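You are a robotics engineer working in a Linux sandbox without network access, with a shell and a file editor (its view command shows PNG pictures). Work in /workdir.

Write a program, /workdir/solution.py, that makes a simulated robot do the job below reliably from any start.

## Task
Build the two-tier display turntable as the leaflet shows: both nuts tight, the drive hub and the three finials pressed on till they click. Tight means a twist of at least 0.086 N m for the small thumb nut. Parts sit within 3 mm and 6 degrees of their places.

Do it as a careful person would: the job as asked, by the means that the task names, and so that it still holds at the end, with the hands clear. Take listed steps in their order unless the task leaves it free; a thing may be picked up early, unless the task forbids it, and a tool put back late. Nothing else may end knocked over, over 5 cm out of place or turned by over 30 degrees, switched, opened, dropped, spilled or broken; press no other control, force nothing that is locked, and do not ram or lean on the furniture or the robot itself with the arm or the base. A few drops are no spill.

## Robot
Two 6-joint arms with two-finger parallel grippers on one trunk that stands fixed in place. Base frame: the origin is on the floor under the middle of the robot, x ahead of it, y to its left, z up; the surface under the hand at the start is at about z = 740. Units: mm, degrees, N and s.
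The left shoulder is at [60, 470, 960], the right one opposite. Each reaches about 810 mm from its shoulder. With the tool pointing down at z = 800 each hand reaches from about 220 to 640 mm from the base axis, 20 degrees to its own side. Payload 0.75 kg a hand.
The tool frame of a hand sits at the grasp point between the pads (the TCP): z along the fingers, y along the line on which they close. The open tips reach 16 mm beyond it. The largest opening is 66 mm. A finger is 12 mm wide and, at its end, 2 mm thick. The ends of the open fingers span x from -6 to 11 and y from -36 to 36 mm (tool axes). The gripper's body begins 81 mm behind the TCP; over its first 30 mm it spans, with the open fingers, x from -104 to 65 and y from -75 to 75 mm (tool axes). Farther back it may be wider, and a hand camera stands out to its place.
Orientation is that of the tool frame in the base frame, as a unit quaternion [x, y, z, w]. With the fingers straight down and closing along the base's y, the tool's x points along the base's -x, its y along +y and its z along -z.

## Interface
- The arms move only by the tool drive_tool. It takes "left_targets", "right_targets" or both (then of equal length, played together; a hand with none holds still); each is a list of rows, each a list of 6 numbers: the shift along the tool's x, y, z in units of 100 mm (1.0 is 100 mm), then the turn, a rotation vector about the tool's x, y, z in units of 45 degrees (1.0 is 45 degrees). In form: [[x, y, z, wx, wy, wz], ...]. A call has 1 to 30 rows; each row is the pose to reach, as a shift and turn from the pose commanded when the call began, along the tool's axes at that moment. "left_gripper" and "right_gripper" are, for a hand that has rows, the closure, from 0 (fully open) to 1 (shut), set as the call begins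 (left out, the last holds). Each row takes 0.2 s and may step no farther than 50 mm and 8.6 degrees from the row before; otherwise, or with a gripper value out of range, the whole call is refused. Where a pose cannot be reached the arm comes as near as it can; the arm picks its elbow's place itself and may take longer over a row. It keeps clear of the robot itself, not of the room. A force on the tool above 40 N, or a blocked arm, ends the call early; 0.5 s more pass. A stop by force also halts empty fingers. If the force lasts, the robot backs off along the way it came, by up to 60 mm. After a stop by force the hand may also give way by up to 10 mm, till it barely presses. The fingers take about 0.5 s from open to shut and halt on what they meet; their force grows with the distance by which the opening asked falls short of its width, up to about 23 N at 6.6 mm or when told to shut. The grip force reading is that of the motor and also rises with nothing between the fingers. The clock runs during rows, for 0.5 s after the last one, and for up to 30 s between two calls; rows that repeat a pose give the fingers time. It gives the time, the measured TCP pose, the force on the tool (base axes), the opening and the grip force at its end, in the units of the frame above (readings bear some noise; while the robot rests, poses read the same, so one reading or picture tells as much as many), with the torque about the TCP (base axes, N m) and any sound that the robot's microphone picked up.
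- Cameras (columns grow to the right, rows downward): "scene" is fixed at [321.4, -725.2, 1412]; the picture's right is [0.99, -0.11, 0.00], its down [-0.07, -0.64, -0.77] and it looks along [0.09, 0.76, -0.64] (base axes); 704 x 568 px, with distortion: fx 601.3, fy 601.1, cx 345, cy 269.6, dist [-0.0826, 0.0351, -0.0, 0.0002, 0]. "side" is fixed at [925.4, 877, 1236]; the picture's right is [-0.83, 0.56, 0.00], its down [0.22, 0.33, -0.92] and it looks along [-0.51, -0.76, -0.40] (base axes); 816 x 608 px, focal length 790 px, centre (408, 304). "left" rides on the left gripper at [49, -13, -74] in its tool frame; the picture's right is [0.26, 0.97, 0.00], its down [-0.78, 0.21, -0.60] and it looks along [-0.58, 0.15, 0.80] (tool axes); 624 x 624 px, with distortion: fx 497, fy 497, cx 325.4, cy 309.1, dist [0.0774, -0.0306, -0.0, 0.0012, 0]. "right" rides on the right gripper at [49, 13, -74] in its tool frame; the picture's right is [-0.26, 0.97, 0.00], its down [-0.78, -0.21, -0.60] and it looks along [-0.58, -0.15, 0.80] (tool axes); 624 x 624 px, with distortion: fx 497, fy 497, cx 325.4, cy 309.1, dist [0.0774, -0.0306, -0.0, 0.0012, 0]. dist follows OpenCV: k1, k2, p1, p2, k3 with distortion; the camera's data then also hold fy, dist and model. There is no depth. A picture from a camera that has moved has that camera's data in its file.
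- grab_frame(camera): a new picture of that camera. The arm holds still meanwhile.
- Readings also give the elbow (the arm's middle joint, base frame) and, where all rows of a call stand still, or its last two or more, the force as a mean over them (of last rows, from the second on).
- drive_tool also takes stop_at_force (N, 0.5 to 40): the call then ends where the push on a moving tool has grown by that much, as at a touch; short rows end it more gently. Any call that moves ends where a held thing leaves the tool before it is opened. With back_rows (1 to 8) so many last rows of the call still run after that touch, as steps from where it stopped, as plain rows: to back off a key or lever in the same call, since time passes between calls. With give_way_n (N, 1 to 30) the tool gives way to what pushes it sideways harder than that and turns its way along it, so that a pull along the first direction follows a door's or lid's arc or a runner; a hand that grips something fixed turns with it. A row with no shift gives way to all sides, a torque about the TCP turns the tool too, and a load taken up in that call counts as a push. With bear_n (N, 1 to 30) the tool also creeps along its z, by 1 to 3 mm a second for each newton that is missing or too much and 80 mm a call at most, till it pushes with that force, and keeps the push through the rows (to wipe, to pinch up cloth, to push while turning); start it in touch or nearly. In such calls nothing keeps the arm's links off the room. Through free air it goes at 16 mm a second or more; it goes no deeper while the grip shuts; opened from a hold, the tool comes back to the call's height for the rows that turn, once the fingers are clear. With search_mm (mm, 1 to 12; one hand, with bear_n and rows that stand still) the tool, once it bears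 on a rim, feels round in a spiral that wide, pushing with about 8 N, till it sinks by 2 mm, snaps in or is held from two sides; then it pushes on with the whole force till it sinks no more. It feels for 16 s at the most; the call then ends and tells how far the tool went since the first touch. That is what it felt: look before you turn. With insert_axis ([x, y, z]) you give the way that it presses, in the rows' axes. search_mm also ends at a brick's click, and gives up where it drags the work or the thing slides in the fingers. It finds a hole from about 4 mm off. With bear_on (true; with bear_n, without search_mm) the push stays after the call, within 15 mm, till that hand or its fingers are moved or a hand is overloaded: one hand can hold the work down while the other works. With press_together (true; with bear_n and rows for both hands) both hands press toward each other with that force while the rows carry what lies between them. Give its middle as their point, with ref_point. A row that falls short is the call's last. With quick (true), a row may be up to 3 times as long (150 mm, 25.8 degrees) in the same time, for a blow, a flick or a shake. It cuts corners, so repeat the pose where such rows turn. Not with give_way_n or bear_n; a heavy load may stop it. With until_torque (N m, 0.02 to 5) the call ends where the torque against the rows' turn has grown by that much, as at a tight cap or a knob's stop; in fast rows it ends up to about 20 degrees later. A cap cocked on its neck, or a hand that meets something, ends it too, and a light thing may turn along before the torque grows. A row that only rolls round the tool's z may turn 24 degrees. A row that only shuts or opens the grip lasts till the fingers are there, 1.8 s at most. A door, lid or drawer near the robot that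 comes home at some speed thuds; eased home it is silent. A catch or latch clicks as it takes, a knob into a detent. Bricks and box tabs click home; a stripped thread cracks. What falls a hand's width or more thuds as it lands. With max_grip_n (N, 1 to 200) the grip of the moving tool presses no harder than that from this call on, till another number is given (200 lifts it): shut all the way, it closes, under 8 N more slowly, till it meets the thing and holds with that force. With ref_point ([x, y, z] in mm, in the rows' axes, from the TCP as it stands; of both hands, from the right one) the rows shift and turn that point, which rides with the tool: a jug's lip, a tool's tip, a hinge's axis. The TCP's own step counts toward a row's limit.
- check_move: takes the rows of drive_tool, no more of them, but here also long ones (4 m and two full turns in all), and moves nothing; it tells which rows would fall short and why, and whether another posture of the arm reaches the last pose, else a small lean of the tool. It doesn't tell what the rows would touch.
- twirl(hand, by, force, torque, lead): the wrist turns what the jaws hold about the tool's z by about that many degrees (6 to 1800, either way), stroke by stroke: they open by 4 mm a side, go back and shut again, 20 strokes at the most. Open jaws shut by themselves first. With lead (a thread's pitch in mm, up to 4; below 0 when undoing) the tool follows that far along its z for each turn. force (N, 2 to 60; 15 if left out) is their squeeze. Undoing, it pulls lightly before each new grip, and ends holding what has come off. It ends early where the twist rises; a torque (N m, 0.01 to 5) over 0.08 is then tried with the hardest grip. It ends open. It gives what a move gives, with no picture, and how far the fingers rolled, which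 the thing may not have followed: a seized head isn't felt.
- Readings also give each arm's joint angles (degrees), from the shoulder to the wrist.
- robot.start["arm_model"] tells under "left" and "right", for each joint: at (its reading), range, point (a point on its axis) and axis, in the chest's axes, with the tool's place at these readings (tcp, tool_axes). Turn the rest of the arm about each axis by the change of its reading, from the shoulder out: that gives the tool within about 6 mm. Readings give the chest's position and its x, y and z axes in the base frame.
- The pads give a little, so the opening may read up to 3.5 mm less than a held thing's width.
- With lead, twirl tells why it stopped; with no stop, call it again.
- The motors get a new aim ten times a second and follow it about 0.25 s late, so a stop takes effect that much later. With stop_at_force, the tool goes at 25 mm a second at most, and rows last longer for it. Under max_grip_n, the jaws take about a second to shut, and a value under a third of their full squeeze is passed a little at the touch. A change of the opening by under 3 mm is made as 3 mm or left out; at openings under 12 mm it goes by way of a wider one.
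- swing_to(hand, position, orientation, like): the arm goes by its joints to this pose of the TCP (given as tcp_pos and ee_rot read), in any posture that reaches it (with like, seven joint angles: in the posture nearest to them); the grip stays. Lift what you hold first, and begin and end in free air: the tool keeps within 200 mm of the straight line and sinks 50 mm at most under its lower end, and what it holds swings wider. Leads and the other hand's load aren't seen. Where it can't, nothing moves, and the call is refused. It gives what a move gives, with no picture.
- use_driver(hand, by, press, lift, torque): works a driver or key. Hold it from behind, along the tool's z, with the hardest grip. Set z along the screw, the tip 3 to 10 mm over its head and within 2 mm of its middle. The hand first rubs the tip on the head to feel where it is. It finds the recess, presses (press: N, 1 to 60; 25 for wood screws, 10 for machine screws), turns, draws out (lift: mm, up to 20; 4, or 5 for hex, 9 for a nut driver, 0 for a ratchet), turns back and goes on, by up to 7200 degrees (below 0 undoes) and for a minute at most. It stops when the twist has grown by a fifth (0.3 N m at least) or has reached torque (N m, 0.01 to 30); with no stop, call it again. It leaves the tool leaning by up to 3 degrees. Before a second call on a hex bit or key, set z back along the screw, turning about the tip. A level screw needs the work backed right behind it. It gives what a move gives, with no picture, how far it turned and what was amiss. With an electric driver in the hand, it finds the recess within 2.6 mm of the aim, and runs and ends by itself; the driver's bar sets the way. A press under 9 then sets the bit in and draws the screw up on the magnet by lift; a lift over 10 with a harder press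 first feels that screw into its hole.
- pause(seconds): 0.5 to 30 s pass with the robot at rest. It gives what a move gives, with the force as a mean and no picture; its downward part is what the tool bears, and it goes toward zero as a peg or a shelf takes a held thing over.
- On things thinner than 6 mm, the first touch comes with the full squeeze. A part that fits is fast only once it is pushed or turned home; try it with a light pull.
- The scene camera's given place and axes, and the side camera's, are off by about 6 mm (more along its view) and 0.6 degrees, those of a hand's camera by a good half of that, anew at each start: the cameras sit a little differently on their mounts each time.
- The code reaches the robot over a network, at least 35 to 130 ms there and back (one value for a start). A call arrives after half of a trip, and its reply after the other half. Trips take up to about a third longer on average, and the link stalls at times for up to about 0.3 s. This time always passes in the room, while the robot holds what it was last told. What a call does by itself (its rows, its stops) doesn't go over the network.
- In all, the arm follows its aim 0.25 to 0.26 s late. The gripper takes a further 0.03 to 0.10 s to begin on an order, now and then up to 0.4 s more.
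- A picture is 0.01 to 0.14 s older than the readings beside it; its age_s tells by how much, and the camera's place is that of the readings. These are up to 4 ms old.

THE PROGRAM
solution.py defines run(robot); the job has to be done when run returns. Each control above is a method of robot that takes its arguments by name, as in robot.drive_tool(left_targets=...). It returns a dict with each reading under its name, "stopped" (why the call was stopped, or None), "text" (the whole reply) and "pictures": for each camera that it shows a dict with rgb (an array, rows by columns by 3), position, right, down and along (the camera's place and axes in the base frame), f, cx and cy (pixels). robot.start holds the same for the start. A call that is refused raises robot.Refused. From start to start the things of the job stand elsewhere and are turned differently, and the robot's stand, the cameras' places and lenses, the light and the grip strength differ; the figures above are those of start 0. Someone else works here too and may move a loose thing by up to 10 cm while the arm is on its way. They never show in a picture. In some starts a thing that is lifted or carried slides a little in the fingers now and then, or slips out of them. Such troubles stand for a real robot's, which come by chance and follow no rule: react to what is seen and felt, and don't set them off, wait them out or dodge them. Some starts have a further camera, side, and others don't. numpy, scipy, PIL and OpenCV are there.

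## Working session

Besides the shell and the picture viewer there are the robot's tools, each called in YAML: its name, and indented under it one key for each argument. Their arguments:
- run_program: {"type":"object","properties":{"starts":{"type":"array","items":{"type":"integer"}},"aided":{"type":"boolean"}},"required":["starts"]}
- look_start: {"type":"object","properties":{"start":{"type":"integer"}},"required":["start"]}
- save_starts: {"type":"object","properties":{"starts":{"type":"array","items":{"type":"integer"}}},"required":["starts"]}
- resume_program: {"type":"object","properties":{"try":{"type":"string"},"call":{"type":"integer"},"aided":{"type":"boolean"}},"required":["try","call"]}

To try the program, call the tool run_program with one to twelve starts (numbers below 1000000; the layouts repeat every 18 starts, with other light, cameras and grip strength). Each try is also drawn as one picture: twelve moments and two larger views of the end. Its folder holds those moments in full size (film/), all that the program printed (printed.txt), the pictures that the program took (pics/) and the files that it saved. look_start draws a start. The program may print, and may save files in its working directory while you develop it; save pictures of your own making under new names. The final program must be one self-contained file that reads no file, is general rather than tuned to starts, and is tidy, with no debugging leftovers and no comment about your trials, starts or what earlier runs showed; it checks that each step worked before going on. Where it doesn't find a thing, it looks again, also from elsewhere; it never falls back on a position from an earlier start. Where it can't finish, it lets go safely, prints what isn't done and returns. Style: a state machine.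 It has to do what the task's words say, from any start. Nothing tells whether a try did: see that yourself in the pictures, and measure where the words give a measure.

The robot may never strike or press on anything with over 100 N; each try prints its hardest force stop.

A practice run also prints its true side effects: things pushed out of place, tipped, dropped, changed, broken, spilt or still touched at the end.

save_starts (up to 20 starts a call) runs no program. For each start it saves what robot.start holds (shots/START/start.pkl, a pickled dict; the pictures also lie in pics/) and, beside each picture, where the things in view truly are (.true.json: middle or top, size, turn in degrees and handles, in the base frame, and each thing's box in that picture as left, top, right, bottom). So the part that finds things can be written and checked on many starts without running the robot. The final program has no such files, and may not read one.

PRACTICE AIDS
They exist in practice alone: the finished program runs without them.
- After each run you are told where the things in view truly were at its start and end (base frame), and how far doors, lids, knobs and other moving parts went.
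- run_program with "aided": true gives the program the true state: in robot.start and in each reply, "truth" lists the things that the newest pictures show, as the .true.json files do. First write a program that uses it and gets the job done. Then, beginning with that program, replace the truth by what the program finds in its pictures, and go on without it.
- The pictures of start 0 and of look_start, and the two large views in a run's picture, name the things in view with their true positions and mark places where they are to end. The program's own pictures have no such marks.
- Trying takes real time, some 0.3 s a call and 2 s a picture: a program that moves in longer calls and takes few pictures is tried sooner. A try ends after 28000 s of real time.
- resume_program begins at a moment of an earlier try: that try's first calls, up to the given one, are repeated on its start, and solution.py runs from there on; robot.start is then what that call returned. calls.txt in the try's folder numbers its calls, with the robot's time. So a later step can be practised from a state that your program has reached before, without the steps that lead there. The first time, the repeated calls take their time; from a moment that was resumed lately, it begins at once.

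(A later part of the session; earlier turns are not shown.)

```bash
cd /workdir && cat src/g_world.py src/j_scene.py src/k_plan.py src/l_work.py
```

```text
from f_arm import *  # dev

# ---------------------------------------------------------------------------
# What stands where, as a list of things and as a map of heights
# ---------------------------------------------------------------------------

MAP_CORNER, MAP_SIZE = np.array([-100, -900]), np.array([1100, 1800])
STAND_FRONT, STAND_TOP = 200, 912.0


class Slot:
    """A place for a part, fixed to a parent thing (or None: on the mat); final ones belong to the build."""

    def __init__(self, kind, parent, offset, entry, final=True):
        self.kind, self.parent, self.offset, self.entry, self.final = kind, parent, offset, entry, final

    @property
    def pose(self):
        return self.offset if self.parent is None else self.parent.pose @ self.offset


class Thing:
    """A part or a fixture at a pose, with the slot in which it sits and those that it offers."""

    def __init__(self, kind, pose):
        self.kind, self.pose, self.slot, self.mapped = kind, pose, None, None
        self.slots = [Slot(part, self, offset, entry) for part, parent, offsets, entry in STEPS
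                      if parent is kind for offset in offsets]
        self.failed, self.fast = [], False

    def failures(self, arms):
        """For each arm and grasp, a cost for like grasps that have failed."""
        holds = np.array([grasp.pose for grasp in self.kind.grasps])
        costs = np.zeros((len(arms), len(holds)))
        for side, hold in self.failed:
            costs[[arm.side for arm in arms].index(side)] += 1 + 4 * (np.abs(holds - hold)[:, :3, :3].max((1, 2)) < 0.2)
        return costs

    @property
    def centre(self):
        return apply(self.pose, self.kind.shape.centre)

    @property
    def bottom(self):
        return apply(self.pose, self.kind.shape.corners)[:, 2].min()

    @property
    def body(self):
        return self.kind.shape, self.pose

    def relief(self):
        """The map cells around the thing, and its height over each."""
        if self.mapped is None or self.mapped[0] is not self.pose:
            corners = apply(self.pose, self.kind.shape.corners)[:, :2] - MAP_CORNER
            low, high = (np.clip(c, 0, MAP_SIZE).astype(int) for c in (corners.min(0), corners.max(0) + 2))
            x, y = np.mgrid[low[0]:high[0], low[1]:high[1]] + MAP_CORNER[:, None, None]
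            eye = self.centre + 2e4 * UP
            rays = unit(np.c_[x.ravel(), y.ravel(), np.full(x.size, self.centre[2])] - eye)
            distance = self.kind.shape.cast(apply(inv(self.pose), eye), rays @ self.pose[:3, :3])[0]
            heights = np.maximum(eye[2] + distance * rays[:, 2], 0).reshape(x.shape)
            self.mapped = self.pose, np.s_[low[0]:high[0], low[1]:high[1]], heights
        return self.mapped[1:]


class Heights:
    """The height of the scene over each square millimetre, also with all things grown sideways."""

    def __init__(self, things, floor, hollow=None):
        self.map = np.full(MAP_SIZE, floor, np.float32)
        if hollow is not None and hollow.bottom < floor:
            centre = (hollow.centre[:2] - MAP_CORNER).astype(int)
            cv2.circle(self.map, centre[::-1].tolist(), 50, float(hollow.bottom), -1)
        self.map[:STAND_FRONT - MAP_CORNER[0]] = STAND_TOP
        for thing in things:
            cells, heights = thing.relief()
            self.map[cells] = np.maximum(self.map[cells], heights)
        self.grown = {0: self.map}
        self.lowest_view = floor + (50 if things else 125)

    def under(self, points, margin=0):
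        if margin not in self.grown:
            disc = cv2.getStructuringElement(cv2.MORPH_ELLIPSE if margin < 9 else cv2.MORPH_RECT,
                                             (2 * margin + 1,) * 2)
            self.grown[margin] = cv2.dilate(self.map, disc)
        cell = np.clip(points[..., :2] - MAP_CORNER + 0.5, 0, MAP_SIZE - 1).astype(int)
        return self.grown[margin][cell[..., 0], cell[..., 1]]

    def gap(self, poses, points, margin):
        """For each pose, how far the lowest of some points stays above the grown scene."""
        points = points @ poses[..., :3, :3].swapaxes(-1, -2) + poses[..., None, :3, 3]
        return (points[..., 2] - self.under(points, margin)).min(-1)

    def hand_gap(self, poses, opening, spare=0):
        tips, fingers, body = hand_points(round(opening))
        return np.minimum.reduce([self.gap(poses, tips, 1 + spare), self.gap(poses, fingers, 3 + spare) - 1,
                                  self.gap(poses, body, 8 + spare) - 4])


def route(arm, goal, heights, opening, load=None):
    """Joint angles that lead to a pose over everything in the way; load are points of a held part."""
    start, end = np.clip(arm.q, JOINT_LOW, JOINT_HIGH), arm.joints(goal)

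    def raised(q, height):
        pose = arm.tool(q)
        pose[2, 3] = max(pose[2, 3], height)
        inward = unit((arm.shoulder - pose[:3, 3]) * [1, 1, 0])
        for _ in range(40):
            if arm.joints(pose)[2] >= JOINT_LOW[2]:
                break
            pose[:3, 3] += 2 * inward
        return np.clip(arm.joints(pose), JOINT_LOW, JOINT_HIGH)

    def gaps(qs):
        poses = arm.tool(qs)
        gap = heights.hand_gap(poses, opening, 12)
        return gap if load is None else np.minimum(gap, heights.gap(poses, load, 13))

    lowest = min(arm.pose[2, 3], goal[2, 3])
    for height in np.arange(lowest, 1100, 12):
        corners = [raised(start, height), raised(end, height)]
        if gaps(np.linspace(*corners, 50)).min() > 14:
            break
    return corners + [end]


def viewpoints(arm, target, distance, heights):
    """The reachable tool poses from which the camera looks at a point from that far."""
    poses = np.array([rz(a) @ ry(b) @ TOOL_DOWN for a in range(0, 360, 15) for b in range(-40, 41, 8)])
    poses[:, :3, 3] = target - poses[:, :3, :3] @ apply(arm.mount, distance * UP)
    poses = poses[(arm.room(poses) > 4) & (poses[:, 2, 3] > heights.lowest_view)]
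    sight = apply(arm.mount, np.outer(np.linspace(0, 0.7 * distance, 12), UP))
    clear = (heights.hand_gap(poses, FULL_OPENING, 12) > 14) & (heights.gap(poses, sight, 13) > 10)
    return poses[clear]


def slant(arm, poses):
    """The angle between the camera's axis and the vertical."""
    return np.degrees(np.arccos(np.clip(-poses[..., 2, :3] @ arm.mount[:3, 2], -1, 1)))
from i_spot import *  # dev

# ---------------------------------------------------------------------------
# What is known of the table
# ---------------------------------------------------------------------------

CELL = 5
CELLS = np.stack(np.meshgrid(np.arange(240, 760, CELL), np.arange(-760, 800, CELL), indexing='ij'), -1)
PARTS = (MOTOR, NUT, HUB, BRACKET, ROLLER, PLATTER, PILLAR, TIER, FINIAL)


class Scene:
    """The things that were found, and which cells of the table were seen, and seen bare."""

    def __init__(self):
        self.things, self.floor = [], TABLE_TOP + 9
        self.seen, self.bare = np.zeros(CELLS.shape[:2], bool), np.zeros(CELLS.shape[:2])

    def all(self, kind):
        return [thing for thing in self.things if thing.kind is kind]

    def missing(self):
        return [kind for kind in PARTS if len(self.all(kind)) < kind.count]

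    def loose(self, kind):
        return [thing for thing in self.all(kind) if thing.slot is None]

    def open_slots(self, kind):
        filled = [thing.slot for thing in self.things]
        return [slot for thing in self.things if thing.slot for slot in thing.slots
                if slot.kind is kind and slot not in filled]

    def move(self, thing, pose):
        """Gives a thing a new pose; what sits on it goes along."""
        for other in self.things:
            if other.slot and other.slot.parent is thing:
                self.move(other, pose @ inv(thing.pose) @ other.pose)
        thing.pose = pose

    def heights(self, without=None):
        return Heights([thing for thing in self.things if thing is not without], self.floor, without)

    def around(self, view, point, radius, without=()):
        """The bodies that may hide something near a point, or lie close behind it."""
        ray = unit(point - view.pose[:3, 3])
        return [thing.body for thing in self.things if thing not in without and thing.kind is not FENCE
                and norm(np.cross(thing.centre - point, ray)) < thing.kind.shape.radius + radius]

    def level_at(self, view, uv):
        """The level of the surface on which a small part lies that shows at these pixels."""
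        for kind, top, radius in ((TIER, 4.9, 66), (PLATTER, 6, 90), (BASE, 0, 95)):
            for thing in self.all(kind):
                spot = apply(inv(thing.pose), view.on_level(uv, thing.pose[2, 3] + top + 8))[:2]
                if np.linalg.norm(spot, np.inf if kind is BASE else 2) < radius:
                    return apply(thing.pose, [*spot, top])[2]
        return self.floor

    def add(self, kind, pose):
        if kind in SEATED:
            kind = SEATED[kind]
            seat, inside = SEATS[kind]
            if not any(norm(thing.pose[:2, 3] - pose[:2, 3]) < 10 for thing in self.all(seat)):
                self.things.append(Thing(seat, pose))
            pose = pose @ inside
        self.things.append(Thing(kind, pose))
        log('found', kind.name, self.things[-1].centre.round(), to_twist(pose)[3:].round())  # dev

    def scan(self, views):
        """Looks for the missing parts in some views; clear sightings are taken first."""
        for kind in (PLATTER, TIER):
            sighting = find_large(views, kind) if kind in self.missing() else None
            if sighting:
                self.add(kind, sighting[1].pose)
        doubtful = []
        for colour in PATCH_AREAS:
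            for view in views:
                kinds = [kind for kind in SMALL_KINDS if kind.colour == colour]
                if any(SEATED.get(kind, kind) in self.missing() for kind in kinds):
                    doubtful += self.scan_view(view, views, kinds)
        for _, kind, pose in sorted(doubtful, key=lambda option: -option[0]):
            if SEATED.get(kind, kind) in self.missing() and not self.taken(kind, pose):
                self.add(kind, pose)

    def scan_view(self, view, views, kinds):
        doubtful, colour = [], kinds[0].colour
        alike = [thing.body for thing in self.things if colour in thing.kind.shape.colours]
        for uv in patches(view, colour, self.floor, view.uncovered(alike, 3)):
            level, options = self.level_at(view, uv), []
            others = self.around(view, view.on_level(uv, level + 15), 50)
            for kind in kinds:
                fit = identify(view, kind, uv, level, others)
                if fit.score > 0.2 and not self.taken(kind, fit.pose) and fit.pose[0, 3] < CELLS[-1, 0, 0]:
                    pose, score = confirm(views, kind, fit.pose, others)
                    options.append((score * (0.75 if kind is PILLAR else 1), kind, pose))
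            score, kind, pose = max(options, key=lambda option: option[0], default=(0, None, None))
            if score > 0.2: log('  patch', view.number, [(k.name, round(s, 2)) for s, k, _ in options], pose[:3, 3].round())  # dev
            if score > 0.5 and SEATED.get(kind, kind) in self.missing():
                self.add(kind, pose)
            elif score > 0.3:
                doubtful.append((score, kind, pose))
        return doubtful

    def relocate(self, view, thing):
        """Refines the pose of a part from a close view; tells whether it shows there."""
        kind, others = thing.kind, self.around(view, thing.centre, thing.kind.shape.radius + 8, [thing])
        if kind in (PLATTER, TIER):
            fit = fit_large(view, kind, thing.pose, 30, others)
        else:
            fit = refine(view, kind, thing.pose, 6, others, 8 if kind is MOTOR else 1.5)
        show(view, [(kind.shape, fit.pose)] + others, f'relocate {kind.name} {fit.score:.2f}')  # dev
        log('relocate', kind.name, round(fit.score, 2), fit.count, to_twist(inv(thing.pose) @ kind.nearest(fit.pose, thing.pose)))  # dev
        if fit.score > 0.35:
            thing.pose = kind.nearest(fit.pose, thing.pose)
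        return fit.score > 0.35

    def anchor(self, view, slot, without):
        """Refines the pose of the large part that a slot rests on; tells whether it shows."""
        thing = slot.parent
        while slot.final and thing.kind not in (BASE, PLATTER, TIER):
            thing = thing.slot.parent
        if not slot.final:
            return True
        others = [other.body for other in self.things if other is not thing and (other.slot or other is without)]
        small = view.shrunk(2.2 / view.scale_at(slot.pose[:3, 3]))
        prior = thing.slot.pose @ rz(heading((inv(thing.slot.pose) @ thing.pose)[:, 0]) * (thing.kind is not BASE))
        stiffness = doubt(prior, [3, 3, 2, 0.3, 0.3, 1 if thing.kind is BASE else 5])
        fit = small.fit(thing.kind.shape, small.slide(thing.kind.shape, thing.pose, 8, others)[0], stiffness,
                        (3, 2, 1.3, 1.2), others, prior)
        show(view, [(thing.kind.shape, fit.pose)] + others, f'anchor {fit.score:.2f}')  # dev
        log('anchor', thing.kind.name, round(fit.score, 2), fit.count, to_twist(inv(thing.slot.pose) @ fit.pose))  # dev
        if fit.score > 0.4:
            self.move(thing, fit.pose)
        return fit.score > 0.4

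    def taken(self, kind, pose, without=None):
        """Whether a known part already stands there."""
        centre = apply(pose, kind.shape.centre)
        return any(thing.kind in PARTS and thing.kind.shape.clearance(apply(inv(thing.pose), [centre]))[0] < 3
                   for thing in self.things if thing is not without)

    def chart(self, view):
        """Notes which cells of the table a view shows, and which of them are bare mat."""
        points = np.dstack([CELLS, np.full(CELLS.shape[:2], self.floor)])
        uv = view.project(points)
        shown = view.shows(uv, view.uncovered([thing.body for thing in self.things], 9))
        shown &= (np.linalg.norm(points - view.pose[:3, 3], axis=2) < 500) & (apply(inv(view.pose), points)[..., 2] > 0)
        lab = sample(cv2.GaussianBlur(view.lab, (0, 0), 1.5), uv)
        step = np.linalg.norm(cv2.morphologyEx(lab, cv2.MORPH_GRADIENT, np.ones((2, 2))), axis=2)
        self.seen |= shown
        self.bare[shown] = 0.6 * self.bare[shown] + np.where(step < 0.09 * (lab[..., 0] + 30), 1, -1)[shown]

    def free_spots(self, radius, heights):
        """The points of the mat that are bare for that far around."""
        flat = (self.bare > 0) & (heights.under(CELLS, 3) < self.floor + 1)
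        standing = [thing.centre[:2] for thing in self.things if abs(thing.bottom - self.floor) < 3]
        hull = ConvexHull([spot + polar(25, a) for spot in standing for a in range(0, 360, 60)]).equations
        inside = (CELLS @ hull[:, :2].T + hull[:, 2]).max(2) < 0
        room = cv2.distanceTransform(np.pad(np.uint8(flat), 1), cv2.DIST_L2, 5)[1:-1, 1:-1] * CELL
        return CELLS[inside & (room > radius)]
from j_scene import *  # dev

# ---------------------------------------------------------------------------
# Planning: which part goes where, by which arm, and whether it is set down on the way
# ---------------------------------------------------------------------------

HOVER, RELAY_COST, STEEPEST = 42.0, 9.0, 52.0


class Transfer:
    """One pick and place: the part, the arm, the grasp, the tool's pose at the pick, and the slot."""

    def __init__(self, thing, arm, grasp, tool, slot):
        self.thing, self.arm, self.grasp, self.tool, self.slot = thing, arm, grasp, tool, slot
        self.held = self.goal = None


def tilt_of(poses):
    return np.degrees(np.arccos(np.clip(-poses[..., 2, 2], -1, 1)))


def posture_costs(arm, tools, openings, heights, rise=30.0):
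    """How awkward it is for an arm to work at each of some tool poses; inf where it can't."""
    costs, tilt = np.full(len(tools), np.inf), tilt_of(tools)
    wrist = tools[:, :3, 3] - WRIST_TO_TCP * tools[:, :3, 2] - arm.shoulder
    index = np.flatnonzero((tilt < STEEPEST) & (np.linalg.norm(wrist, axis=1) < UPPER_ARM + FOREARM + 15))
    if not len(index):
        return costs
    q = arm.joints(tools[index])
    room = np.minimum(np.minimum(q - JOINT_LOW, JOINT_HIGH - q).min(1), arm.room(shift(z=rise) @ tools[index]))
    costs[index] = np.where(room > 0, (tilt[index] / 20)**2 + 3 * ramp(q[:, 2], 62, 31)**2 + 3 * ramp(room, 10, 0)
                            + (q[:, 3] / 60)**2 + (q[:, 5] / 170)**2, np.inf)
    for opening in np.unique(openings):
        index = np.flatnonzero(np.isfinite(costs) & (openings == opening))
        if len(index):
            gap = np.minimum.reduce([heights.hand_gap(tools[index] @ shift(z=-back), opening) for back in (0, 12, 25)])
            roomy = heights.hand_gap(tools[index], opening + 4, 2) > 0
            costs[index] += np.where(gap > 0.4, 2 * ramp(gap, 3, 0.4) + 2 * ~roomy, np.inf)
    return costs


def grasp_table(arms, kind, pose, heights, turning=False):
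    """For each arm and grasp, the cost and the tool pose of holding a part at a pose in the best way."""
    holds = np.array([grasp.pose for grasp in kind.grasps])
    tools = pose @ kind.symmetries[:, None] @ holds
    openings = np.tile([round(grasp.width + 6) for grasp in kind.grasps], len(tools))
    costs = np.array([posture_costs(arm, tools.reshape(-1, 4, 4), openings, heights) for arm in arms])
    costs = costs.reshape(len(arms), *tools.shape[:2]) + turning * tilt_of(tools)
    return costs.min(1) + [0.7 * grasp.cost for grasp in kind.grasps], tools[costs.argmin(1), np.arange(len(holds))]


def widest_opening(heights, tool, width):
    """How far the fingers can open around a part."""
    poses = np.array([tool @ shift(z=-back) for back in (0, 10, 20)])
    for spare in (14, 11, 8):
        if heights.hand_gap(poses, width + spare, 1).min() > 0.3:
            return min(width + spare, FULL_OPENING)
    return width + 6


def best_goal(arm, move, heights):
    """Of the poses in which a held part fills its slot, the one that suits the arm best, or None."""
    goals = move.slot.pose @ move.thing.kind.symmetries
    tools = goals @ inv(move.held)
    costs = posture_costs(arm, tools, np.full(len(tools), round(move.grasp.width + 6)), heights)
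    costs += np.abs(arm.joints(tools) - arm.q).max(1) / 200
    return goals[costs.argmin()] if np.isfinite(costs.min()) else None


def relay_slots(scene, arms, thing, heights):
    """Places where a part can be set down to be taken anew."""
    kind, slots = thing.kind, []
    if kind in SEATS:
        seat, inside = SEATS[kind]
        empty = [fixture for fixture in scene.all(seat) if not scene.taken(kind, fixture.pose @ inside, thing)]
        return [Slot(kind, fixture, inside, 13, False) for fixture in empty]
    radius = np.linalg.norm(kind.shape.corners[:, :2], axis=1).max()
    spots = scene.free_spots(min(radius + 12, 0.15 * radius + 20), heights)
    spots = spots[heights.under(spots, int(radius) + 5) < scene.floor + 1]
    far = np.array([np.linalg.norm(spots - arm.shoulder[:2], axis=1) for arm in arms])
    for rating in (far.max(0), np.abs(far - 450).min(0)) * 4:
        if len(spots) and np.isfinite(rating.min()):
            spot = spots[rating.argmin()]
            rating[np.linalg.norm(spots - spot, axis=1) < 45] = np.inf
            slots += [Slot(kind, None, shift(*spot, scene.floor) @ rz(yaw) @ kind.rests[0], 0, False)
                      for yaw in range(0, max(kind.period, 1), 20)]
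    return slots


def plan(scene, arms, things, slots):
    """The next transfer for some like parts and their open slots, or None. Hard slots come first."""
    kind, heights = things[0].kind, [scene.heights(thing) for thing in things]
    picks = [grasp_table(arms, kind, thing.pose, around) for thing, around in zip(things, heights)]
    picks = [(costs + thing.failures(arms), tools) for thing, (costs, tools) in zip(things, picks)]
    around = heights[0] if len(things) == 1 else scene.heights()
    places = [grasp_table(arms, kind, slot.pose, around, kind is NUT)[0] for slot in slots]
    direct = np.array([[(pick + place).min() for place in places] for pick, _ in picks])
    least = np.array([[pick.min() + place.min() + RELAY_COST for place in places] for pick, _ in picks])
    pairs = list(zip(*linear_sum_assignment(np.minimum(np.minimum(direct, least + 5), 1e3))))

    def transfer(i, place, slot):
        a, g = np.unravel_index((picks[i][0] + place).argmin(), place.shape)
        log('plan', kind.name, things[i].centre.round(), arms[a].side, 'to', slot.pose[:3, 3].round(), slot.final,  # dev
            'costs', round(picks[i][0][a, g], 1), round(place[a, g], 1), 'tilt', round(tilt_of(picks[i][1][a, g])))  # dev
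        return Transfer(things[i], arms[a], kind.grasps[g], picks[i][1][a, g], slot)

    easy = [(i, j) for i, j in pairs if direct[i, j] < least[i, j] + 3]
    if easy:
        i, j = max(easy, key=lambda pair: places[pair[1]].min())
        return transfer(i, places[j], slots[j])
    for i, j in sorted(pairs, key=lambda pair: least[pair]):
        relays = relay_slots(scene, arms, things[i], heights[i])
        tables = [grasp_table(arms, kind, slot.pose, heights[i])[0] for slot in relays]
        onward = [(table + places[j]).min() + RELAY_COST for table in tables]
        if tables:
            best = np.min([table + rest for table, rest in zip(tables, onward)], axis=0)
            onward = [min(rest, (table + best).min() + RELAY_COST) for table, rest in zip(tables, onward)]
        options = [(places[j], slots[j])] + [(t + rest, slot) for t, rest, slot in zip(tables, onward, relays)]
        place, slot = min(options, key=lambda option: (picks[i][0] + option[0]).min())
        if np.isfinite((picks[i][0] + place).min()):
            return transfer(i, place, slot)
    return None
from k_plan import *  # dev

# ---------------------------------------------------------------------------
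# Moves that the states share
# ---------------------------------------------------------------------------


class Workplace:
    """The two arms and the table. One arm works while the other one is parked."""

    def __init__(self, robot):
        self.arms = [Arm(robot, 'left'), Arm(robot, 'right')]
        self.scene, self.active = Scene(), None

    def travel(self, arm, pose, opening=None, carried=None):
        if self.active not in (None, arm):
            self.park(self.active)
        self.active = arm
        if arm.aim is arm.q:
            arm.relax()
        load = carried and apply(carried.held, carried.thing.kind.skin)
        heights = self.scene.heights(carried and carried.thing)
        arm.sweep(route(arm, pose, heights, max(arm.width, opening or 0), load), opening, 0.7 if carried else 1.0)

    def park(self, arm):
        self.active = arm
        self.travel(arm, shift(350, -400 * arm.sign, 980) @ TOOL_DOWN, FULL_OPENING)
        self.active = None

    def look_at(self, arm, target, distance, wanted_slant=25):
        """A view of a point from about that far, or None where the arm can't get one."""
        heights = self.scene.heights()
        for reach in (distance, 1.2 * distance, 1.5 * distance, 0.8 * distance):
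            poses = viewpoints(arm, target, reach, heights)
            if len(poses):
                effort = np.abs(arm.joints(poses) - arm.q).max(1)
                cost = np.abs(slant(arm, poses) - wanted_slant) + 0.15 * effort
                self.travel(arm, poses[cost.argmin()], FULL_OPENING)
                return arm.look()
        return None

    def nearer_arm(self, point):
        return min(self.arms, key=lambda arm: norm(point - arm.shoulder) - 60 * (arm is self.active))

    def sweep_table(self, arm, offset=(0, 0), distance=350):
        """Views of an arm's half of the table."""
        for x, y in ((380, 590), (590, 590), (590, 350), (380, 350), (380, 110), (590, 110)):
            view = self.look_at(arm, np.array([x + offset[0], -(y + offset[1]) * arm.sign, TABLE_TOP]), distance)
            if view:
                yield view

    def circle_landmarks(self, arm, landmarks):
        """Views of some landmarks from postures that differ as much as can be."""
        heights = self.scene.heights()
        options = [(pose, thing, far) for thing in landmarks for far in (190, 250, 320, 400)
                   for pose in viewpoints(arm, thing.centre, far, heights) if slant(arm, pose) < 58]
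        joints = arm.joints(np.array([pose for pose, _, _ in options]))
        worth = np.array([(1 if thing.kind is BASE else 0.6) * 250 / max(far, 250) for _, thing, far in options])
        worth *= (0.5 + 0.5 * ramp(joints[:, 2], 35, 55)) * (np.abs(joints[:, 5]) < 120)
        chosen = [int(worth.argmax())]
        while len(chosen) < 8:
            apart = np.linalg.norm((joints[:, None] - joints[chosen]) * [3, 2, 1, 2, 1, 1], axis=2)
            chosen.append(int((apart.min(1) * worth).argmax()))
        while chosen:
            k = min(chosen, key=lambda k: np.abs(joints[k] - arm.q).max())
            chosen.remove(k)
            self.travel(arm, options[k][0], FULL_OPENING)
            yield arm.look()
```

```bash
cd /workdir && cat src/c_view.py src/i_spot.py
```

```text
from b_shape import *  # dev

# ---------------------------------------------------------------------------
# Pictures, and fitting shapes to their edges
# ---------------------------------------------------------------------------

OPPONENT = np.float32([[1 / 3, 1 / 3, 1 / 3], [0.9, -0.9, 0], [0.45, 0.45, -0.9]])


def sample(image, uv):
    """Bilinear samples of an image at an array (n, m, 2) of pixels."""
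    return cv2.remap(image, np.ascontiguousarray(uv, np.float32), None, cv2.INTER_LINEAR,
                     borderMode=cv2.BORDER_REPLICATE)


class View:
    """An undistorted picture with the camera's pose and the things that may hide others in it."""

    def __init__(self, picture, pose=None, balance=np.ones(3)):
        self.f, self.middle = picture['f'], np.array([picture['cx'], picture['cy']], float)
        lens = np.array([[self.f, 0, picture['cx']], [0, picture.get('fy', self.f), picture['cy']], [0, 0, 1]])
        pinhole = lens.copy()
        pinhole[1, 1] = self.f
        self.size = np.array(picture['rgb'].shape[1::-1])
        maps = cv2.initUndistortRectifyMap(lens, np.array(picture.get('dist', np.zeros(5)), float), None,
                                           pinhole, tuple(self.size), cv2.CV_32FC1)
        rgb = cv2.remap(np.float32(picture['rgb']), *maps, cv2.INTER_CUBIC, borderMode=cv2.BORDER_REPLICATE)
        self.valid = cv2.erode(np.uint8((maps[0] > 0) & (maps[0] < self.size[0] - 1) & (maps[1] > 0)
                                        & (maps[1] < self.size[1] - 1)), np.ones((7, 7)), borderValue=0)
        self.rgb = cv2.GaussianBlur(np.clip(rgb, 0, 255), (0, 0), 0.6)
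        self.balance = np.float32(balance)
        self.lab = cv2.transform(self.rgb, OPPONENT)
        self.given = np.eye(4)
        self.given[:3] = np.c_[picture['right'], picture['down'], picture['along'], picture['position']]
        self.given = to_pose(to_twist(self.given))
        self.pose = self.given if pose is None else pose
        self.blockers, self.maps = [], {}

    def project(self, points):
        local = apply(inv(self.pose), points)
        return self.middle + self.f * local[..., :2] / np.maximum(local[..., 2:], 1e-3)

    def rays(self, uv):
        uv = np.asarray(uv, float)
        flat = np.concatenate([(uv - self.middle) / self.f, np.ones(uv.shape[:-1] + (1,))], -1)
        return unit(flat) @ self.pose[:3, :3].T

    def on_level(self, uv, z):
        rays = self.rays(uv)
        return self.pose[:3, 3] + rays * (z - self.pose[2, 3]) / np.minimum(rays[..., 2:], -1e-3)

    def shows(self, uv, mask=None):
        pixel = np.clip(np.round(uv), 0, self.size - 1).astype(int)
        return (self.valid if mask is None else mask)[pixel[..., 1], pixel[..., 0]] > 0

    def uncovered(self, bodies=(), margin=4):
        """A mask of the pixels that show neither the fingers nor any of some (shape, pose) pairs."""
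        mask = self.valid.copy()
        for shape, pose in self.blockers + list(bodies):
            for solid in shape.solids:
                corners = apply(pose, solid)
                if apply(inv(self.pose), corners)[:, 2].min() > 1:
                    cv2.fillConvexPoly(mask, cv2.convexHull(np.int32(self.project(corners).clip(-9999, 9999))), 0)
        return cv2.erode(mask, np.ones((2 * margin + 1,) * 2))

    def bare_of_fingers(self, uv):
        if 'scene' not in self.maps:
            self.maps['scene'] = self.uncovered()
        return self.shows(uv, self.maps['scene'])

    def scale_at(self, point):
        """Pixels for each mm at a point."""
        return self.f / max(apply(inv(self.pose), point)[2], 20)

    def shrunk(self, factor):
        if factor > 0.8:
            return self
        small = copy(self)
        small.rgb, small.lab, small.valid = (cv2.resize(image, None, None, factor, factor, cv2.INTER_AREA)
                                             for image in (self.rgb, self.lab, self.valid))
        small.f, small.middle = self.f * factor, (self.middle + 0.5) * factor - 0.5
        small.size, small.maps = np.array(small.valid.shape[::-1]), {}
        small.valid[[0, -1]] = small.valid[:, [0, -1]] = 0
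        return small

    def colour(self, name):
        """How much each pixel looks like the named colour, from 0 to 1."""
        if name not in self.maps:
            self.maps[name] = np.float32(colour_likeness(name, self.rgb * self.balance))
        return self.maps[name]

    def depth(self, rays, things, margin=0.0):
        """The distance along each ray to the nearest of some (shape, pose) pairs."""
        nearest = np.full(len(rays), np.inf)
        for shape, pose in things:
            eye = apply(inv(pose), self.pose[:3, 3])
            nearest = np.minimum(nearest, shape.cast(eye, rays @ pose[:3, :3], -margin)[0])
        return nearest

    def sees(self, points, others=()):
        offset = np.atleast_2d(points) - self.pose[:3, 3]
        clear = self.depth(unit(offset), self.blockers + list(others)) > np.linalg.norm(offset, axis=1)
        return clear & self.shows(self.project(np.atleast_2d(points)))

    def edges(self, shape, pose, others=(), margin=0.8):
        """The visible edge samples of a shape: points, tangents, and the colours left and right of them."""
        eye = apply(inv(pose), self.pose[:3, 3])
        points, tangents, keep = shape.outline(eye)
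        rays, reach = unit(points - eye), np.linalg.norm(points - eye, axis=1)
        aside = np.cross(rays, tangents)
        keep &= (np.linalg.norm(aside, axis=1) > 0.25) & self.shows(self.project(apply(pose, points)))
        index = np.flatnonzero(keep)
        index = index[shape.cast(eye, rays[index], 0.06)[0] > reach[index] - 0.1]
        hidden = self.depth(rays[index] @ pose[:3, :3].T, self.blockers + list(others), margin)
        index = index[hidden > reach[index] + 0.5]
        names = np.array(shape.colours + [None], object)
        sides = []
        for side in (-1, 1):
            step = side * unit(aside[index]) * (2.0 / self.f + 0.25 / reach[index, None])
            distance, which = shape.cast(eye, unit(rays[index] + step))
            sides.append(names[np.where(np.isfinite(distance), which, -1)])
        return Edges(points[index], tangents[index], sides, index)

    def locate(self, edges, pose):
        """Pixels of edge samples, and the edges' normals there."""
        points = apply(pose, edges.points)
        uv = self.project(points)
        along = unit(self.project(points + 0.1 * edges.tangents @ pose[:3, :3].T) - uv)
        return uv, np.c_[-along[:, 1], along[:, 0]]

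    def profiles(self, edges, uv, normal, reach):
        """Edge strength and quality along each normal, at whole pixels from -reach to reach."""
        steps = np.arange(-reach - 3, reach + 4)
        grid = uv[:, None] + steps[:, None] * normal[:, None]
        along = normal[:, None, ::-1] * [1.3, -1.3]
        lab = (sample(self.lab, grid) + sample(self.lab, grid + along) + sample(self.lab, grid - along)) / 3
        strength = np.linalg.norm(lab[:, 4:-2] - lab[:, 2:-4], axis=2)
        contrast = strength / (lab[:, 3:-3, 0] + 30)
        quality = contrast**2 / (contrast**2 + 0.07**2)
        for name, sign in edges.signs.items():
            rows = sign != 0
            like = sample(self.colour(name), grid[rows])
            rise = (like[:, 6:] - like[:, :-6]) * sign[rows, None]
            quality[rows] *= 0.25 + 0.75 * np.clip(rise * 1.6, 0, 1)
        return strength, quality

    def match(self, edges, pose, spread):
        """For each sample the best edge near it: its pixel, the normal and how good it is."""
        uv, normal = self.locate(edges, pose)
        reach = int(np.ceil(2.5 * spread)) + 1
        strength, quality = self.profiles(edges, uv, normal, reach)
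        before, here, after = strength[:, :-2], strength[:, 1:-1], strength[:, 2:]
        peak = (here >= before) & (here > after)
        offset = np.arange(1 - reach, reach) + peak * 0.5 * (after - before) / np.maximum(
            2 * here - before - after, 1e-6)
        quality = quality[:, 1:-1] * peak
        best = (np.arange(len(uv)), np.argmax(quality * np.exp(-0.5 * (offset / spread)**2), axis=1))
        return uv + offset[best][:, None] * normal, normal, quality[best]

    def slide(self, shape, pose, reach, others=()):
        """Shifts a shape across the picture, by up to reach pixels, to where its edges fit best."""
        edges = self.edges(shape, pose, others)
        if len(edges.points) < 8:
            return pose, 0.0
        uv, normal = self.locate(edges, pose)
        offsets = np.arange(-reach, reach + 1, 2.0)
        moves = np.stack(np.meshgrid(offsets, offsets), -1).reshape(-1, 2)
        rows = np.arange(0, len(uv), len(uv) // 200 + 1)
        grid = uv[rows, None] + moves
        before, after = (grid + 2 * side * normal[rows, None] for side in (-1, 1))
        a, b = sample(self.lab, before), sample(self.lab, after)
        contrast = np.linalg.norm(b - a, axis=2) / (0.5 * (a + b)[..., 0] + 30)
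        quality = contrast**2 / (contrast**2 + 0.12**2)
        for name, sign in edges.signs.items():
            sign = sign[rows]
            rise = sample(self.colour(name), after + normal[rows, None]) - sample(
                self.colour(name), before - normal[rows, None])
            quality *= np.where(sign[:, None] != 0, 0.25 + 0.75 * np.clip(1.6 * rise * sign[:, None], 0, 1), 1)
        score = quality.mean(0)
        centre = apply(pose, edges.points.mean(0))
        offset = centre - self.pose[:3, 3]
        ray = self.rays(self.project(centre) + moves[score.argmax()])
        return shift(*(ray * norm(offset) - offset)) @ pose, float(score.max())

    def fit(self, shape, pose, stiffness, spreads=(4, 2, 1.2), others=(), prior=None):
        """Refines a shape's pose, which is held to the prior one with the given stiffness."""
        prior = pose if prior is None else prior
        result = Fit(pose, 0.0, 0, stiffness)
        for i, spread in enumerate(spreads):
            if i in (0, len(spreads) - 1):
                edges = self.edges(shape, pose, others)
            if len(edges.points) < 8:
                return result
            target, normal, quality = self.match(edges, pose, spread)
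            for _ in range(4):
                in_camera = inv(self.pose) @ pose
                x = apply(in_camera, edges.points)
                miss = ((target - self.middle - self.f * x[:, :2] / x[:, 2:]) * normal).sum(1)
                push = np.c_[normal, -(normal * x[:, :2]).sum(1) / x[:, 2]] * self.f / x[:, 2:] @ in_camera[:3, :3]
                rows = np.c_[push, np.radians(np.cross(edges.points, push))]
                weight = quality / (1 + (miss / (0.5 * spread))**2)**2
                scale = 2.0 / (1 + weight.sum() / 60)
                information = scale * (rows.T * weight) @ rows + stiffness
                pull = scale * rows.T @ (weight * miss) - stiffness @ to_twist(inv(prior) @ pose)
                pose = pose @ to_pose(np.linalg.solve(information, pull))
        score = float(np.mean(quality * np.exp(-0.5 * (miss / 0.9)**2)))
        return Fit(pose, score, len(miss), information)


class Edges:
    """Edge samples of a shape in its own frame; signs tell on which side a colour lies."""

    def __init__(self, points, tangents, sides, index):
        self.points, self.tangents, self.index = points, tangents, index
        self.signs = {name: (sides[1] == name).astype(int) - (sides[0] == name)
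                      for name in set(np.r_[sides[0], sides[1]]) if name}
        self.signs = {name: sign for name, sign in self.signs.items() if sign.any()}


class Fit:
    """A fitted pose, the share of its edges that were found, their number, and the pose's information."""

    def __init__(self, pose, score, count, information):
        self.pose, self.score, self.count, self.information = pose, score, count, information
        self.rank = score


def doubt(pose, sigma, frame=None):
    """The stiffness that holds a pose within sigma, along and about the axes of a frame (or its own level ones)."""
    inside = inv(shift(*pose[:3, 3]) if frame is None else frame) @ pose
    axes = np.kron(np.eye(2), inside[:3, :3])
    axes[:3, 3:] = np.radians(np.cross(inside[:3, 3], inside[:3, :3].T).T)
    return axes.T @ np.diag(1 / np.square(np.array(sigma, float))) @ axes


def ramp(x, low, high):
    return np.clip((x - low) / (high - low), 0, 1)


def colour_likeness(name, rgb):
    r, g, b = (rgb[..., i] + 4 for i in range(3))
    if name == 'blue':
        return ramp(b / r, 1.25, 1.7)
    if name == 'green':
        return ramp(g / np.maximum(r, b), 1.12, 1.4)
    if name == 'red':
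        return ramp(r / g, 1.5, 2.0) * ramp(b / g, 0.68, 0.82)
    if name == 'orange':
        return ramp(r / g, 1.45, 1.75) * ramp(b / g, 0.75, 0.62)
    if name == 'brass':
        return ramp(b / g, 0.66, 0.5) * ramp(r / g, 1.48, 1.33) * ramp(r / g, 0.85, 0.98)
    if name == 'black':
        return ramp(np.maximum(r, g), 95, 55)
    if name == 'grey':
        return ramp(b / r, 0.8, 0.96)
    raise KeyError(name)
from h_find import *  # dev

# ---------------------------------------------------------------------------
# Finding small parts by their colour and telling how they lie
# ---------------------------------------------------------------------------

PATCH_AREAS = {'green': (150, 3500), 'blue': (150, 3000), 'red': (150, 1100), 'orange': (70, 900),
               'brass': (45, 900), 'grey': (50, 420)}
SMALL_KINDS = (MOTOR, BRACKET, HUB, CRADLED, ROLLER, NUT, FINIAL, STANDING, PILLAR)


def patches(view, colour, level, mask):
    """The middles of the patches of a colour that have about a part's size."""
    shown = np.uint8(view.colour(colour) > 0.55) & mask
    if colour == 'grey':
        shown &= view.lab[..., 0] > 70
    shown = cv2.morphologyEx(cv2.morphologyEx(shown, cv2.MORPH_OPEN, np.ones((2, 2))), cv2.MORPH_CLOSE, np.ones((5, 5)))
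    found = []
    for outline in cv2.findContours(shown, cv2.RETR_EXTERNAL, cv2.CHAIN_APPROX_SIMPLE)[0]:
        hull = cv2.moments(cv2.convexHull(outline))
        if hull['m00'] > 25:
            middle = np.array([hull['m10'], hull['m01']]) / hull['m00']
            point = view.on_level(middle, level + (66 if colour == 'grey' else 12))
            low, high = PATCH_AREAS[colour]
            if low < hull['m00'] / view.scale_at(point)**2 < high and norm(point - view.pose[:3, 3]) < 620:
                found.append(middle)
    return found


def overlap(view, kind, pose, others=()):
    """How well the picture's colours around a part agree with its outline, from 0 to 1."""
    shape, centre = kind.shape, apply(pose, kind.shape.painted)
    span = np.linspace(-1, 1, 32) * ((12 if kind.colour == 'grey' else shape.radius) + 2) * view.scale_at(centre)
    uv = view.project(centre) + np.stack(np.meshgrid(span, span), -1)
    like = sample(view.colour(kind.colour), uv).ravel()
    uv = uv.reshape(-1, 2)
    rays = view.rays(uv)
    distance, which = shape.cast(apply(inv(pose), view.pose[:3, 3]), rays @ pose[:3, :3])
    hit = np.isfinite(distance)
    painted = hit & np.array([colour is not None for colour in shape.colours])[which]
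    other = view.depth(rays, list(others), 1.0)
    counts = view.bare_of_fingers(uv) & np.where(hit, painted & (other > distance - 2), np.isinf(other))
    if (painted & counts).sum() < 15:
        return 0.0
    inside, outside = like[counts & painted], like[counts & ~painted]
    return float(inside.sum() / (len(inside) + outside.sum()))


def explained(view, kind, pose, others=()):
    """The share of the picture's edges within a part's outline that are the part's own."""
    centre = apply(pose, kind.shape.centre)
    span = np.arange(-1, 1, 1 / 24) * (kind.shape.radius + 1) * view.scale_at(centre)
    uv = view.project(centre) + np.stack(np.meshgrid(span, span), -1)
    change = sum((sample(view.lab, uv + step) - sample(view.lab, uv - step))**2 for step in np.eye(2)).sum(2).ravel()
    change /= (sample(view.lab, uv)[..., 0].ravel() + 30)**2
    uv = uv.reshape(-1, 2)
    rays = view.rays(uv)
    distance = view.depth(rays, [(kind.shape, pose)], 0.7)
    inside = (distance < view.depth(rays, view.blockers + list(others), 1.5))
    own = view.locate(view.edges(kind.shape, pose, others), pose)[0]
    if not len(own) or not inside.any():
        return 0.0
    weight = (change / (change + 0.08**2))[inside]**2
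    return float(weight @ np.exp(-0.5 * (KDTree(own).query(uv[inside])[0] / 2)**2) / weight.sum())


def on_ground(pose, sideways=8, up=3.0, tilt=0.7, turned=20):
    return doubt(pose, [sideways, sideways, up, tilt, tilt, turned])


def refine(view, kind, pose, reach, others=(), tilt=0.7, up=3.0):
    """Fits a part that lies within some mm of a pose; the score also counts its colour."""
    scale = view.scale_at(apply(pose, kind.shape.centre))
    factor = min(1, 1.6 / scale)
    coarse, stiffness = view.shrunk(factor), on_ground(pose, 2 * reach + 4, up, tilt)
    start = coarse.slide(kind.shape, pose, 2 * int(reach * coarse.f / view.f * scale / 2 + 1), others)[0]
    ray = apply(start, kind.shape.centre) - view.pose[:3, 3]
    start = shift(*(ray * (pose[2, 3] - start[2, 3]) / ray[2])) @ start
    fit = coarse.fit(kind.shape, start, stiffness, (3, 2, 1.3), others)
    fit = view.fit(kind.shape, fit.pose, stiffness, (2.5, 1.5, 1.2), others, start)
    fit.score *= overlap(view, kind, fit.pose, others)**0.7
    return fit


def identify(view, kind, uv, level, others=()):
    """The best fit of a kind of part, lying on a level in any way, to a patch of its colour."""
    scale = view.scale_at(view.on_level(uv, level + 10))
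    coarse, options = view.shrunk(min(1, 1.4 / scale)), []
    for number, rest in enumerate(kind.rests):
        upright, scored = abs(rest[2, 2]) > 0.99, []
        for yaw in range(0, max(kind.period, 1) if upright else 360, 15):
            middle = apply(rz(yaw) @ rest, kind.shape.painted)
            pose = shift(*(view.on_level(uv, level + middle[2]) - middle)) @ rz(yaw) @ rest
            scored.append(coarse.slide(kind.shape, pose, 8 if kind is MOTOR else 4, others))
        for pose, _ in sorted(scored, key=lambda option: -option[1])[:3]:
            fit = refine(view, kind, placed(pose, [*pose[:2, 3], level + rest[2, 3]]), 3, others)
            fit.rank = fit.score * explained(coarse, kind, fit.pose, others) * (1.0 if number == 0 else 0.8)
            options.append(fit)
    return max(options, key=lambda fit: fit.rank)


def share_seen(view, kind, pose, others=()):
    """The share of a part that lies in the picture and is not hidden."""
    corners = apply(pose, kind.shape.corners[::len(kind.shape.corners) // 24 + 1])
    if apply(inv(view.pose), corners)[:, 2].min() < 20:
        return 0.0
    return float(view.sees(0.9 * corners + 0.1 * corners.mean(0), others).mean())


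def merge(kind, pose, fits, stiffness):
    """The pose that agrees best with a first one and with fits from several views."""
    slop = np.diag(np.repeat([0.8, 0.3], 3)**2)
    twists = [to_twist(inv(pose) @ kind.nearest(fit.pose, pose)) for fit in fits]
    weights = [inv(inv(fit.information) + slop) * fit.score for fit in fits]
    trust = np.ones(len(fits))
    for _ in range(5):
        change = np.linalg.solve(stiffness + sum(t * w for t, w in zip(trust, weights)),
                                 sum(t * w @ twist for t, w, twist in zip(trust, weights, twists)))
        trust = [1 / (1 + (twist - change) @ w @ (twist - change) / 6) for w, twist in zip(weights, twists)]
    return pose @ to_pose(change)


def confirm(views, kind, pose, others=()):
    """A part's pose from all the views that should show it, and how well they show it."""
    centre = apply(pose, kind.shape.centre)
    views = [view for view in views if view.scale_at(centre) > 0.85 and share_seen(view, kind, pose, others) > 0.75]
    views = sorted(views, key=lambda view: -view.scale_at(centre))[:5]
    if not views:
        return pose, 0.0
    fits = [refine(view, kind, pose, 7, others, tilt=8 if kind is MOTOR else 0.7, up=6) for view in views]
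    scores = sorted((fit.score for fit in fits), reverse=True)
    return merge(kind, pose, fits, on_ground(pose, 20, 6, 20)), float(np.mean(scores[:3]))


def fit_held(view, kind, pose):
    """Fits a part between the fingers, where it may have slid or swivelled."""
    scale = view.scale_at(apply(view.tool, TIP))
    coarse, fine, pivot = view.shrunk(1.5 / scale), view.shrunk(3.5 / scale), view.tool @ shift(*TIP - 4 * UP)
    best = None
    for pitch in (0, -10, 10, -25, 25):
        start = pivot @ ry(pitch) @ inv(pivot) @ pose
        stiffness = doubt(start, [6, 0.7, 6, 1.5, 8, 3], pivot)
        fit = coarse.fit(kind.shape, coarse.slide(kind.shape, start, 8)[0], stiffness, (3, 2, 1.3), (), start)
        fit = fine.fit(kind.shape, fit.pose, stiffness, (2.5, 1.5, 1.2), (), start)
        best = fit if best is None or fit.score > best.score + 0.03 else best
        if best.score > 0.55:
            break
    show(view, [(kind.shape, best.pose)], f'held {best.score:.2f}')  # dev
    return best
```

```bash
cd /workdir && cat solution.py src/devlog.py dev/head.py dev/lg.sh dev/mont.py; ls dev runs; ls start0 start0/pics
```

```text
import os,sys
os.environ['OMP_NUM_THREADS']=os.environ['OPENBLAS_NUM_THREADS']='1'
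sys.path.insert(0,'/workdir/src')
import devlog,m_job
from m_job import *
def run(robot):
    job=Job(devlog.Spy(robot));job.skip=[NUT,HUB,PLATTER,PILLAR,TIER,FINIAL];state=job.survey
    while state: state=state()
import pickle,os,time
import numpy as np
np.set_printoptions(suppress=True,linewidth=200,precision=2)
S=dict(robot=None,n=0,loud=True,calls=0,t0=time.time(),now=0)
def log(*a):
    line=' '.join(str(x) for x in a)
    if S['robot'] is None:
        if S['loud']: print(line)
        return
    with open('log.txt','a') as f: f.write(f"[{S['calls']} {S['now']:.0f}s {time.time()-S['t0']:.0f}r] {line}\n")
def keep(view,picture):
    if S['robot'] is None: return
    os.makedirs('views',exist_ok=True)
    import cv2
    p={k:v for k,v in picture.items() if k!='rgb'};p['jpg']=cv2.imencode('.jpg',picture['rgb'][:,:,::-1],[1,97,cv2.IMWRITE_JPEG_SAMPLING_FACTOR,cv2.IMWRITE_JPEG_SAMPLING_FACTOR_444])[1]
    a=view.arm;view.number=S['calls']
    pickle.dump(dict(picture=p,side=a.side,width=a.width,offsets=a.offsets,mount=a.mount,drift=a.drift,footing=a.footing,balance=view.balance),open(f"views/{S['calls']:04d}.pkl",'wb'))
STD=('t:','left_','right_','chest ','left joints','right joints')
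def trace(arm):
    if S['robot'] is None: return
    r=arm.reply
    with open('trace.txt','a') as f: f.write(f"[{S['calls']} {r['t']:.1f}] {arm.side[0]} p{arm.pose[:3,3].round(1)} q{arm.q.round(2)} lag{(arm.q-arm.aim).round(2)} w{arm.width} F{r[arm.side+'_contact_force']} T{r[arm.side+'_wrist_torque']}\n")
class Spy:
    def __init__(s,robot,calls=0):
        s.r=robot;s.start=robot.start;s.Refused=robot.Refused;S['robot']=s;S['calls']=calls;S['t0']=time.time()
    def __getattr__(s,name):
        if name.startswith('__'): raise AttributeError(name)
        f=getattr(s.r,name)
        def g(**k):
            try: o=f(**k)
            except s.Refused as e:
                log('REFUSED',name,str(e)[:300]);raise
            S['calls']+=1;S['now']=o.get('t',S['now'])
            extra=[l for l in o['text'].splitlines() if not l.startswith(STD)] if name!='grab_frame' else []
            if extra or o.get('stopped'): log('REPLY',name,o.get('stopped'),extra)
            return o
        return g
    def __reduce__(s): return (type(None),())
def checkpoint(job):
    if S['robot'] is None: return
    os.makedirs('ck',exist_ok=True)
    import io
    from d_parts import Kind
    from c_view import View
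    class P(pickle.Pickler):
        def persistent_id(s,o):
            if isinstance(o,Kind): return 'kind:'+o.name
            if isinstance(o,View): return 'view'
            if isinstance(o,Spy): return 'robot'
    with open(f"ck/{S['calls']:04d}.pkl",'wb') as f: P(f).dump(job)
def restore(path,robot=None):
    import d_parts
    class U(pickle.Unpickler):
        def persistent_load(s,p):
            return getattr(d_parts,p[5:].upper()) if p.startswith('kind:') else robot if p=='robot' else None
    return U(open(path,'rb')).load()

def show(view,bodies,label,half=45):
    if S['robot'] is None: return
    import cv2
    from a_geom import apply
    os.makedirs('dbg',exist_ok=True)
    im=(255*(np.clip(view.rgb,0,255)/255)**0.75).astype(np.uint8)[:,:,::-1].copy()
    for k,(s,p) in enumerate(bodies):
        e=view.edges(s,p,[b for b in bodies if b[1] is not p])
        for u in view.project(apply(p,e.points)): cv2.circle(im,(int(u[0]*16),int(u[1]*16)),14,[(0,0,255),(0,255,0),(255,0,255),(255,255,0)][min(k,3)],-1,cv2.LINE_AA,4)
    t=f"{S['calls']} {label}"
    cv2.putText(im,t,(3,18),0,0.6,(0,0,0),4);cv2.putText(im,t,(3,18),0,0.6,(0,255,255),1)
    cv2.imwrite(f"dbg/{S['calls']:04d}_{label.split()[0]}.jpg",im)
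import os,sys
os.environ['OMP_NUM_THREADS']=os.environ['OPENBLAS_NUM_THREADS']='1'
sys.path.insert(0,'/workdir/src')
import devlog,m_job
from m_job import *
def resume(robot,run,n):
    spy=devlog.Spy(robot,n);job=devlog.restore(f'/workdir/runs/{run}/ck/{n:04d}.pkl',spy);return job
#!/bin/bash
# compact log: lg.sh run [pattern]
grep -v "found\|patch\|large\|^ \[\|calibrated" /workdir/runs/$1/log.txt | sed -e 's/ [0-9]*s [0-9]*r\]/]/' -e 's/np.float64//g' -e 's/  */ /g' -e 's/\(\.[0-9][0-9]\)[0-9]*/\1/g' | cut -c1-${W:-150}
import sys,cv2,numpy as np
def mont(ims,cols,out,scale=1):
    h=max(i.shape[0] for i in ims);w=max(i.shape[1] for i in ims)
    rows=(len(ims)+cols-1)//cols
    M=np.zeros((rows*h,cols*w,3),np.uint8)
    for k,i in enumerate(ims):
        r,c=divmod(k,cols);M[r*h:r*h+i.shape[0],c*w:c*w+i.shape[1]]=i
    if scale!=1: M=cv2.resize(M,None,fx=scale,fy=scale,interpolation=cv2.INTER_AREA if scale<1 else cv2.INTER_CUBIC)
    cv2.imwrite(out,M)
if __name__=='__main__':
    out=sys.argv[1];cols=int(sys.argv[2]);sc=float(sys.argv[3])
    ims=[]
    for f in sys.argv[4:]:
        i=cv2.imread(f);cv2.putText(i,f[-28:],(3,14),0,0.5,(0,255,255),1);ims.append(i)
    mont(ims,cols,out,sc)
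dev:
__pycache__
an1.py
an10.py
an11.py
an12.py
an13.py
an2.py
an3.py
an4.py
an5.py
an6.py
an7.py
an8.py
an9.py
base.py
base1.pkl
c2.py
cal1.pkl
cal1.py
cam.py
d.py
fing.py
fing2.py
head.py
kin.py
lg.sh
mont.py
n1.py
n2.py
n3.py
n4.py
p1.py
parts.py
pm.py
s1.py
s10.pkl
sol_dev.py
t.py
v
v1.py
v2.py
v3.py
v4.py
v5.py

runs:
003_start3
004_start0
005_start0
006_start1
007_start1
008_start1
009_start1
010_start1
011_start1
011_start10
011_start8
012_start10
013_start0
013_start12
013_start13
013_start17
013_start3
013_start8
014_start1
014_start5
014_start8
015_start1
016_start1
017_start1
018_start1
018_start8
start0:
pics

start0/pics:
000_left.json
000_left.png
000_right.json
000_right.png
000_scene.json
000_scene.png
000_side.json
000_side.png
```

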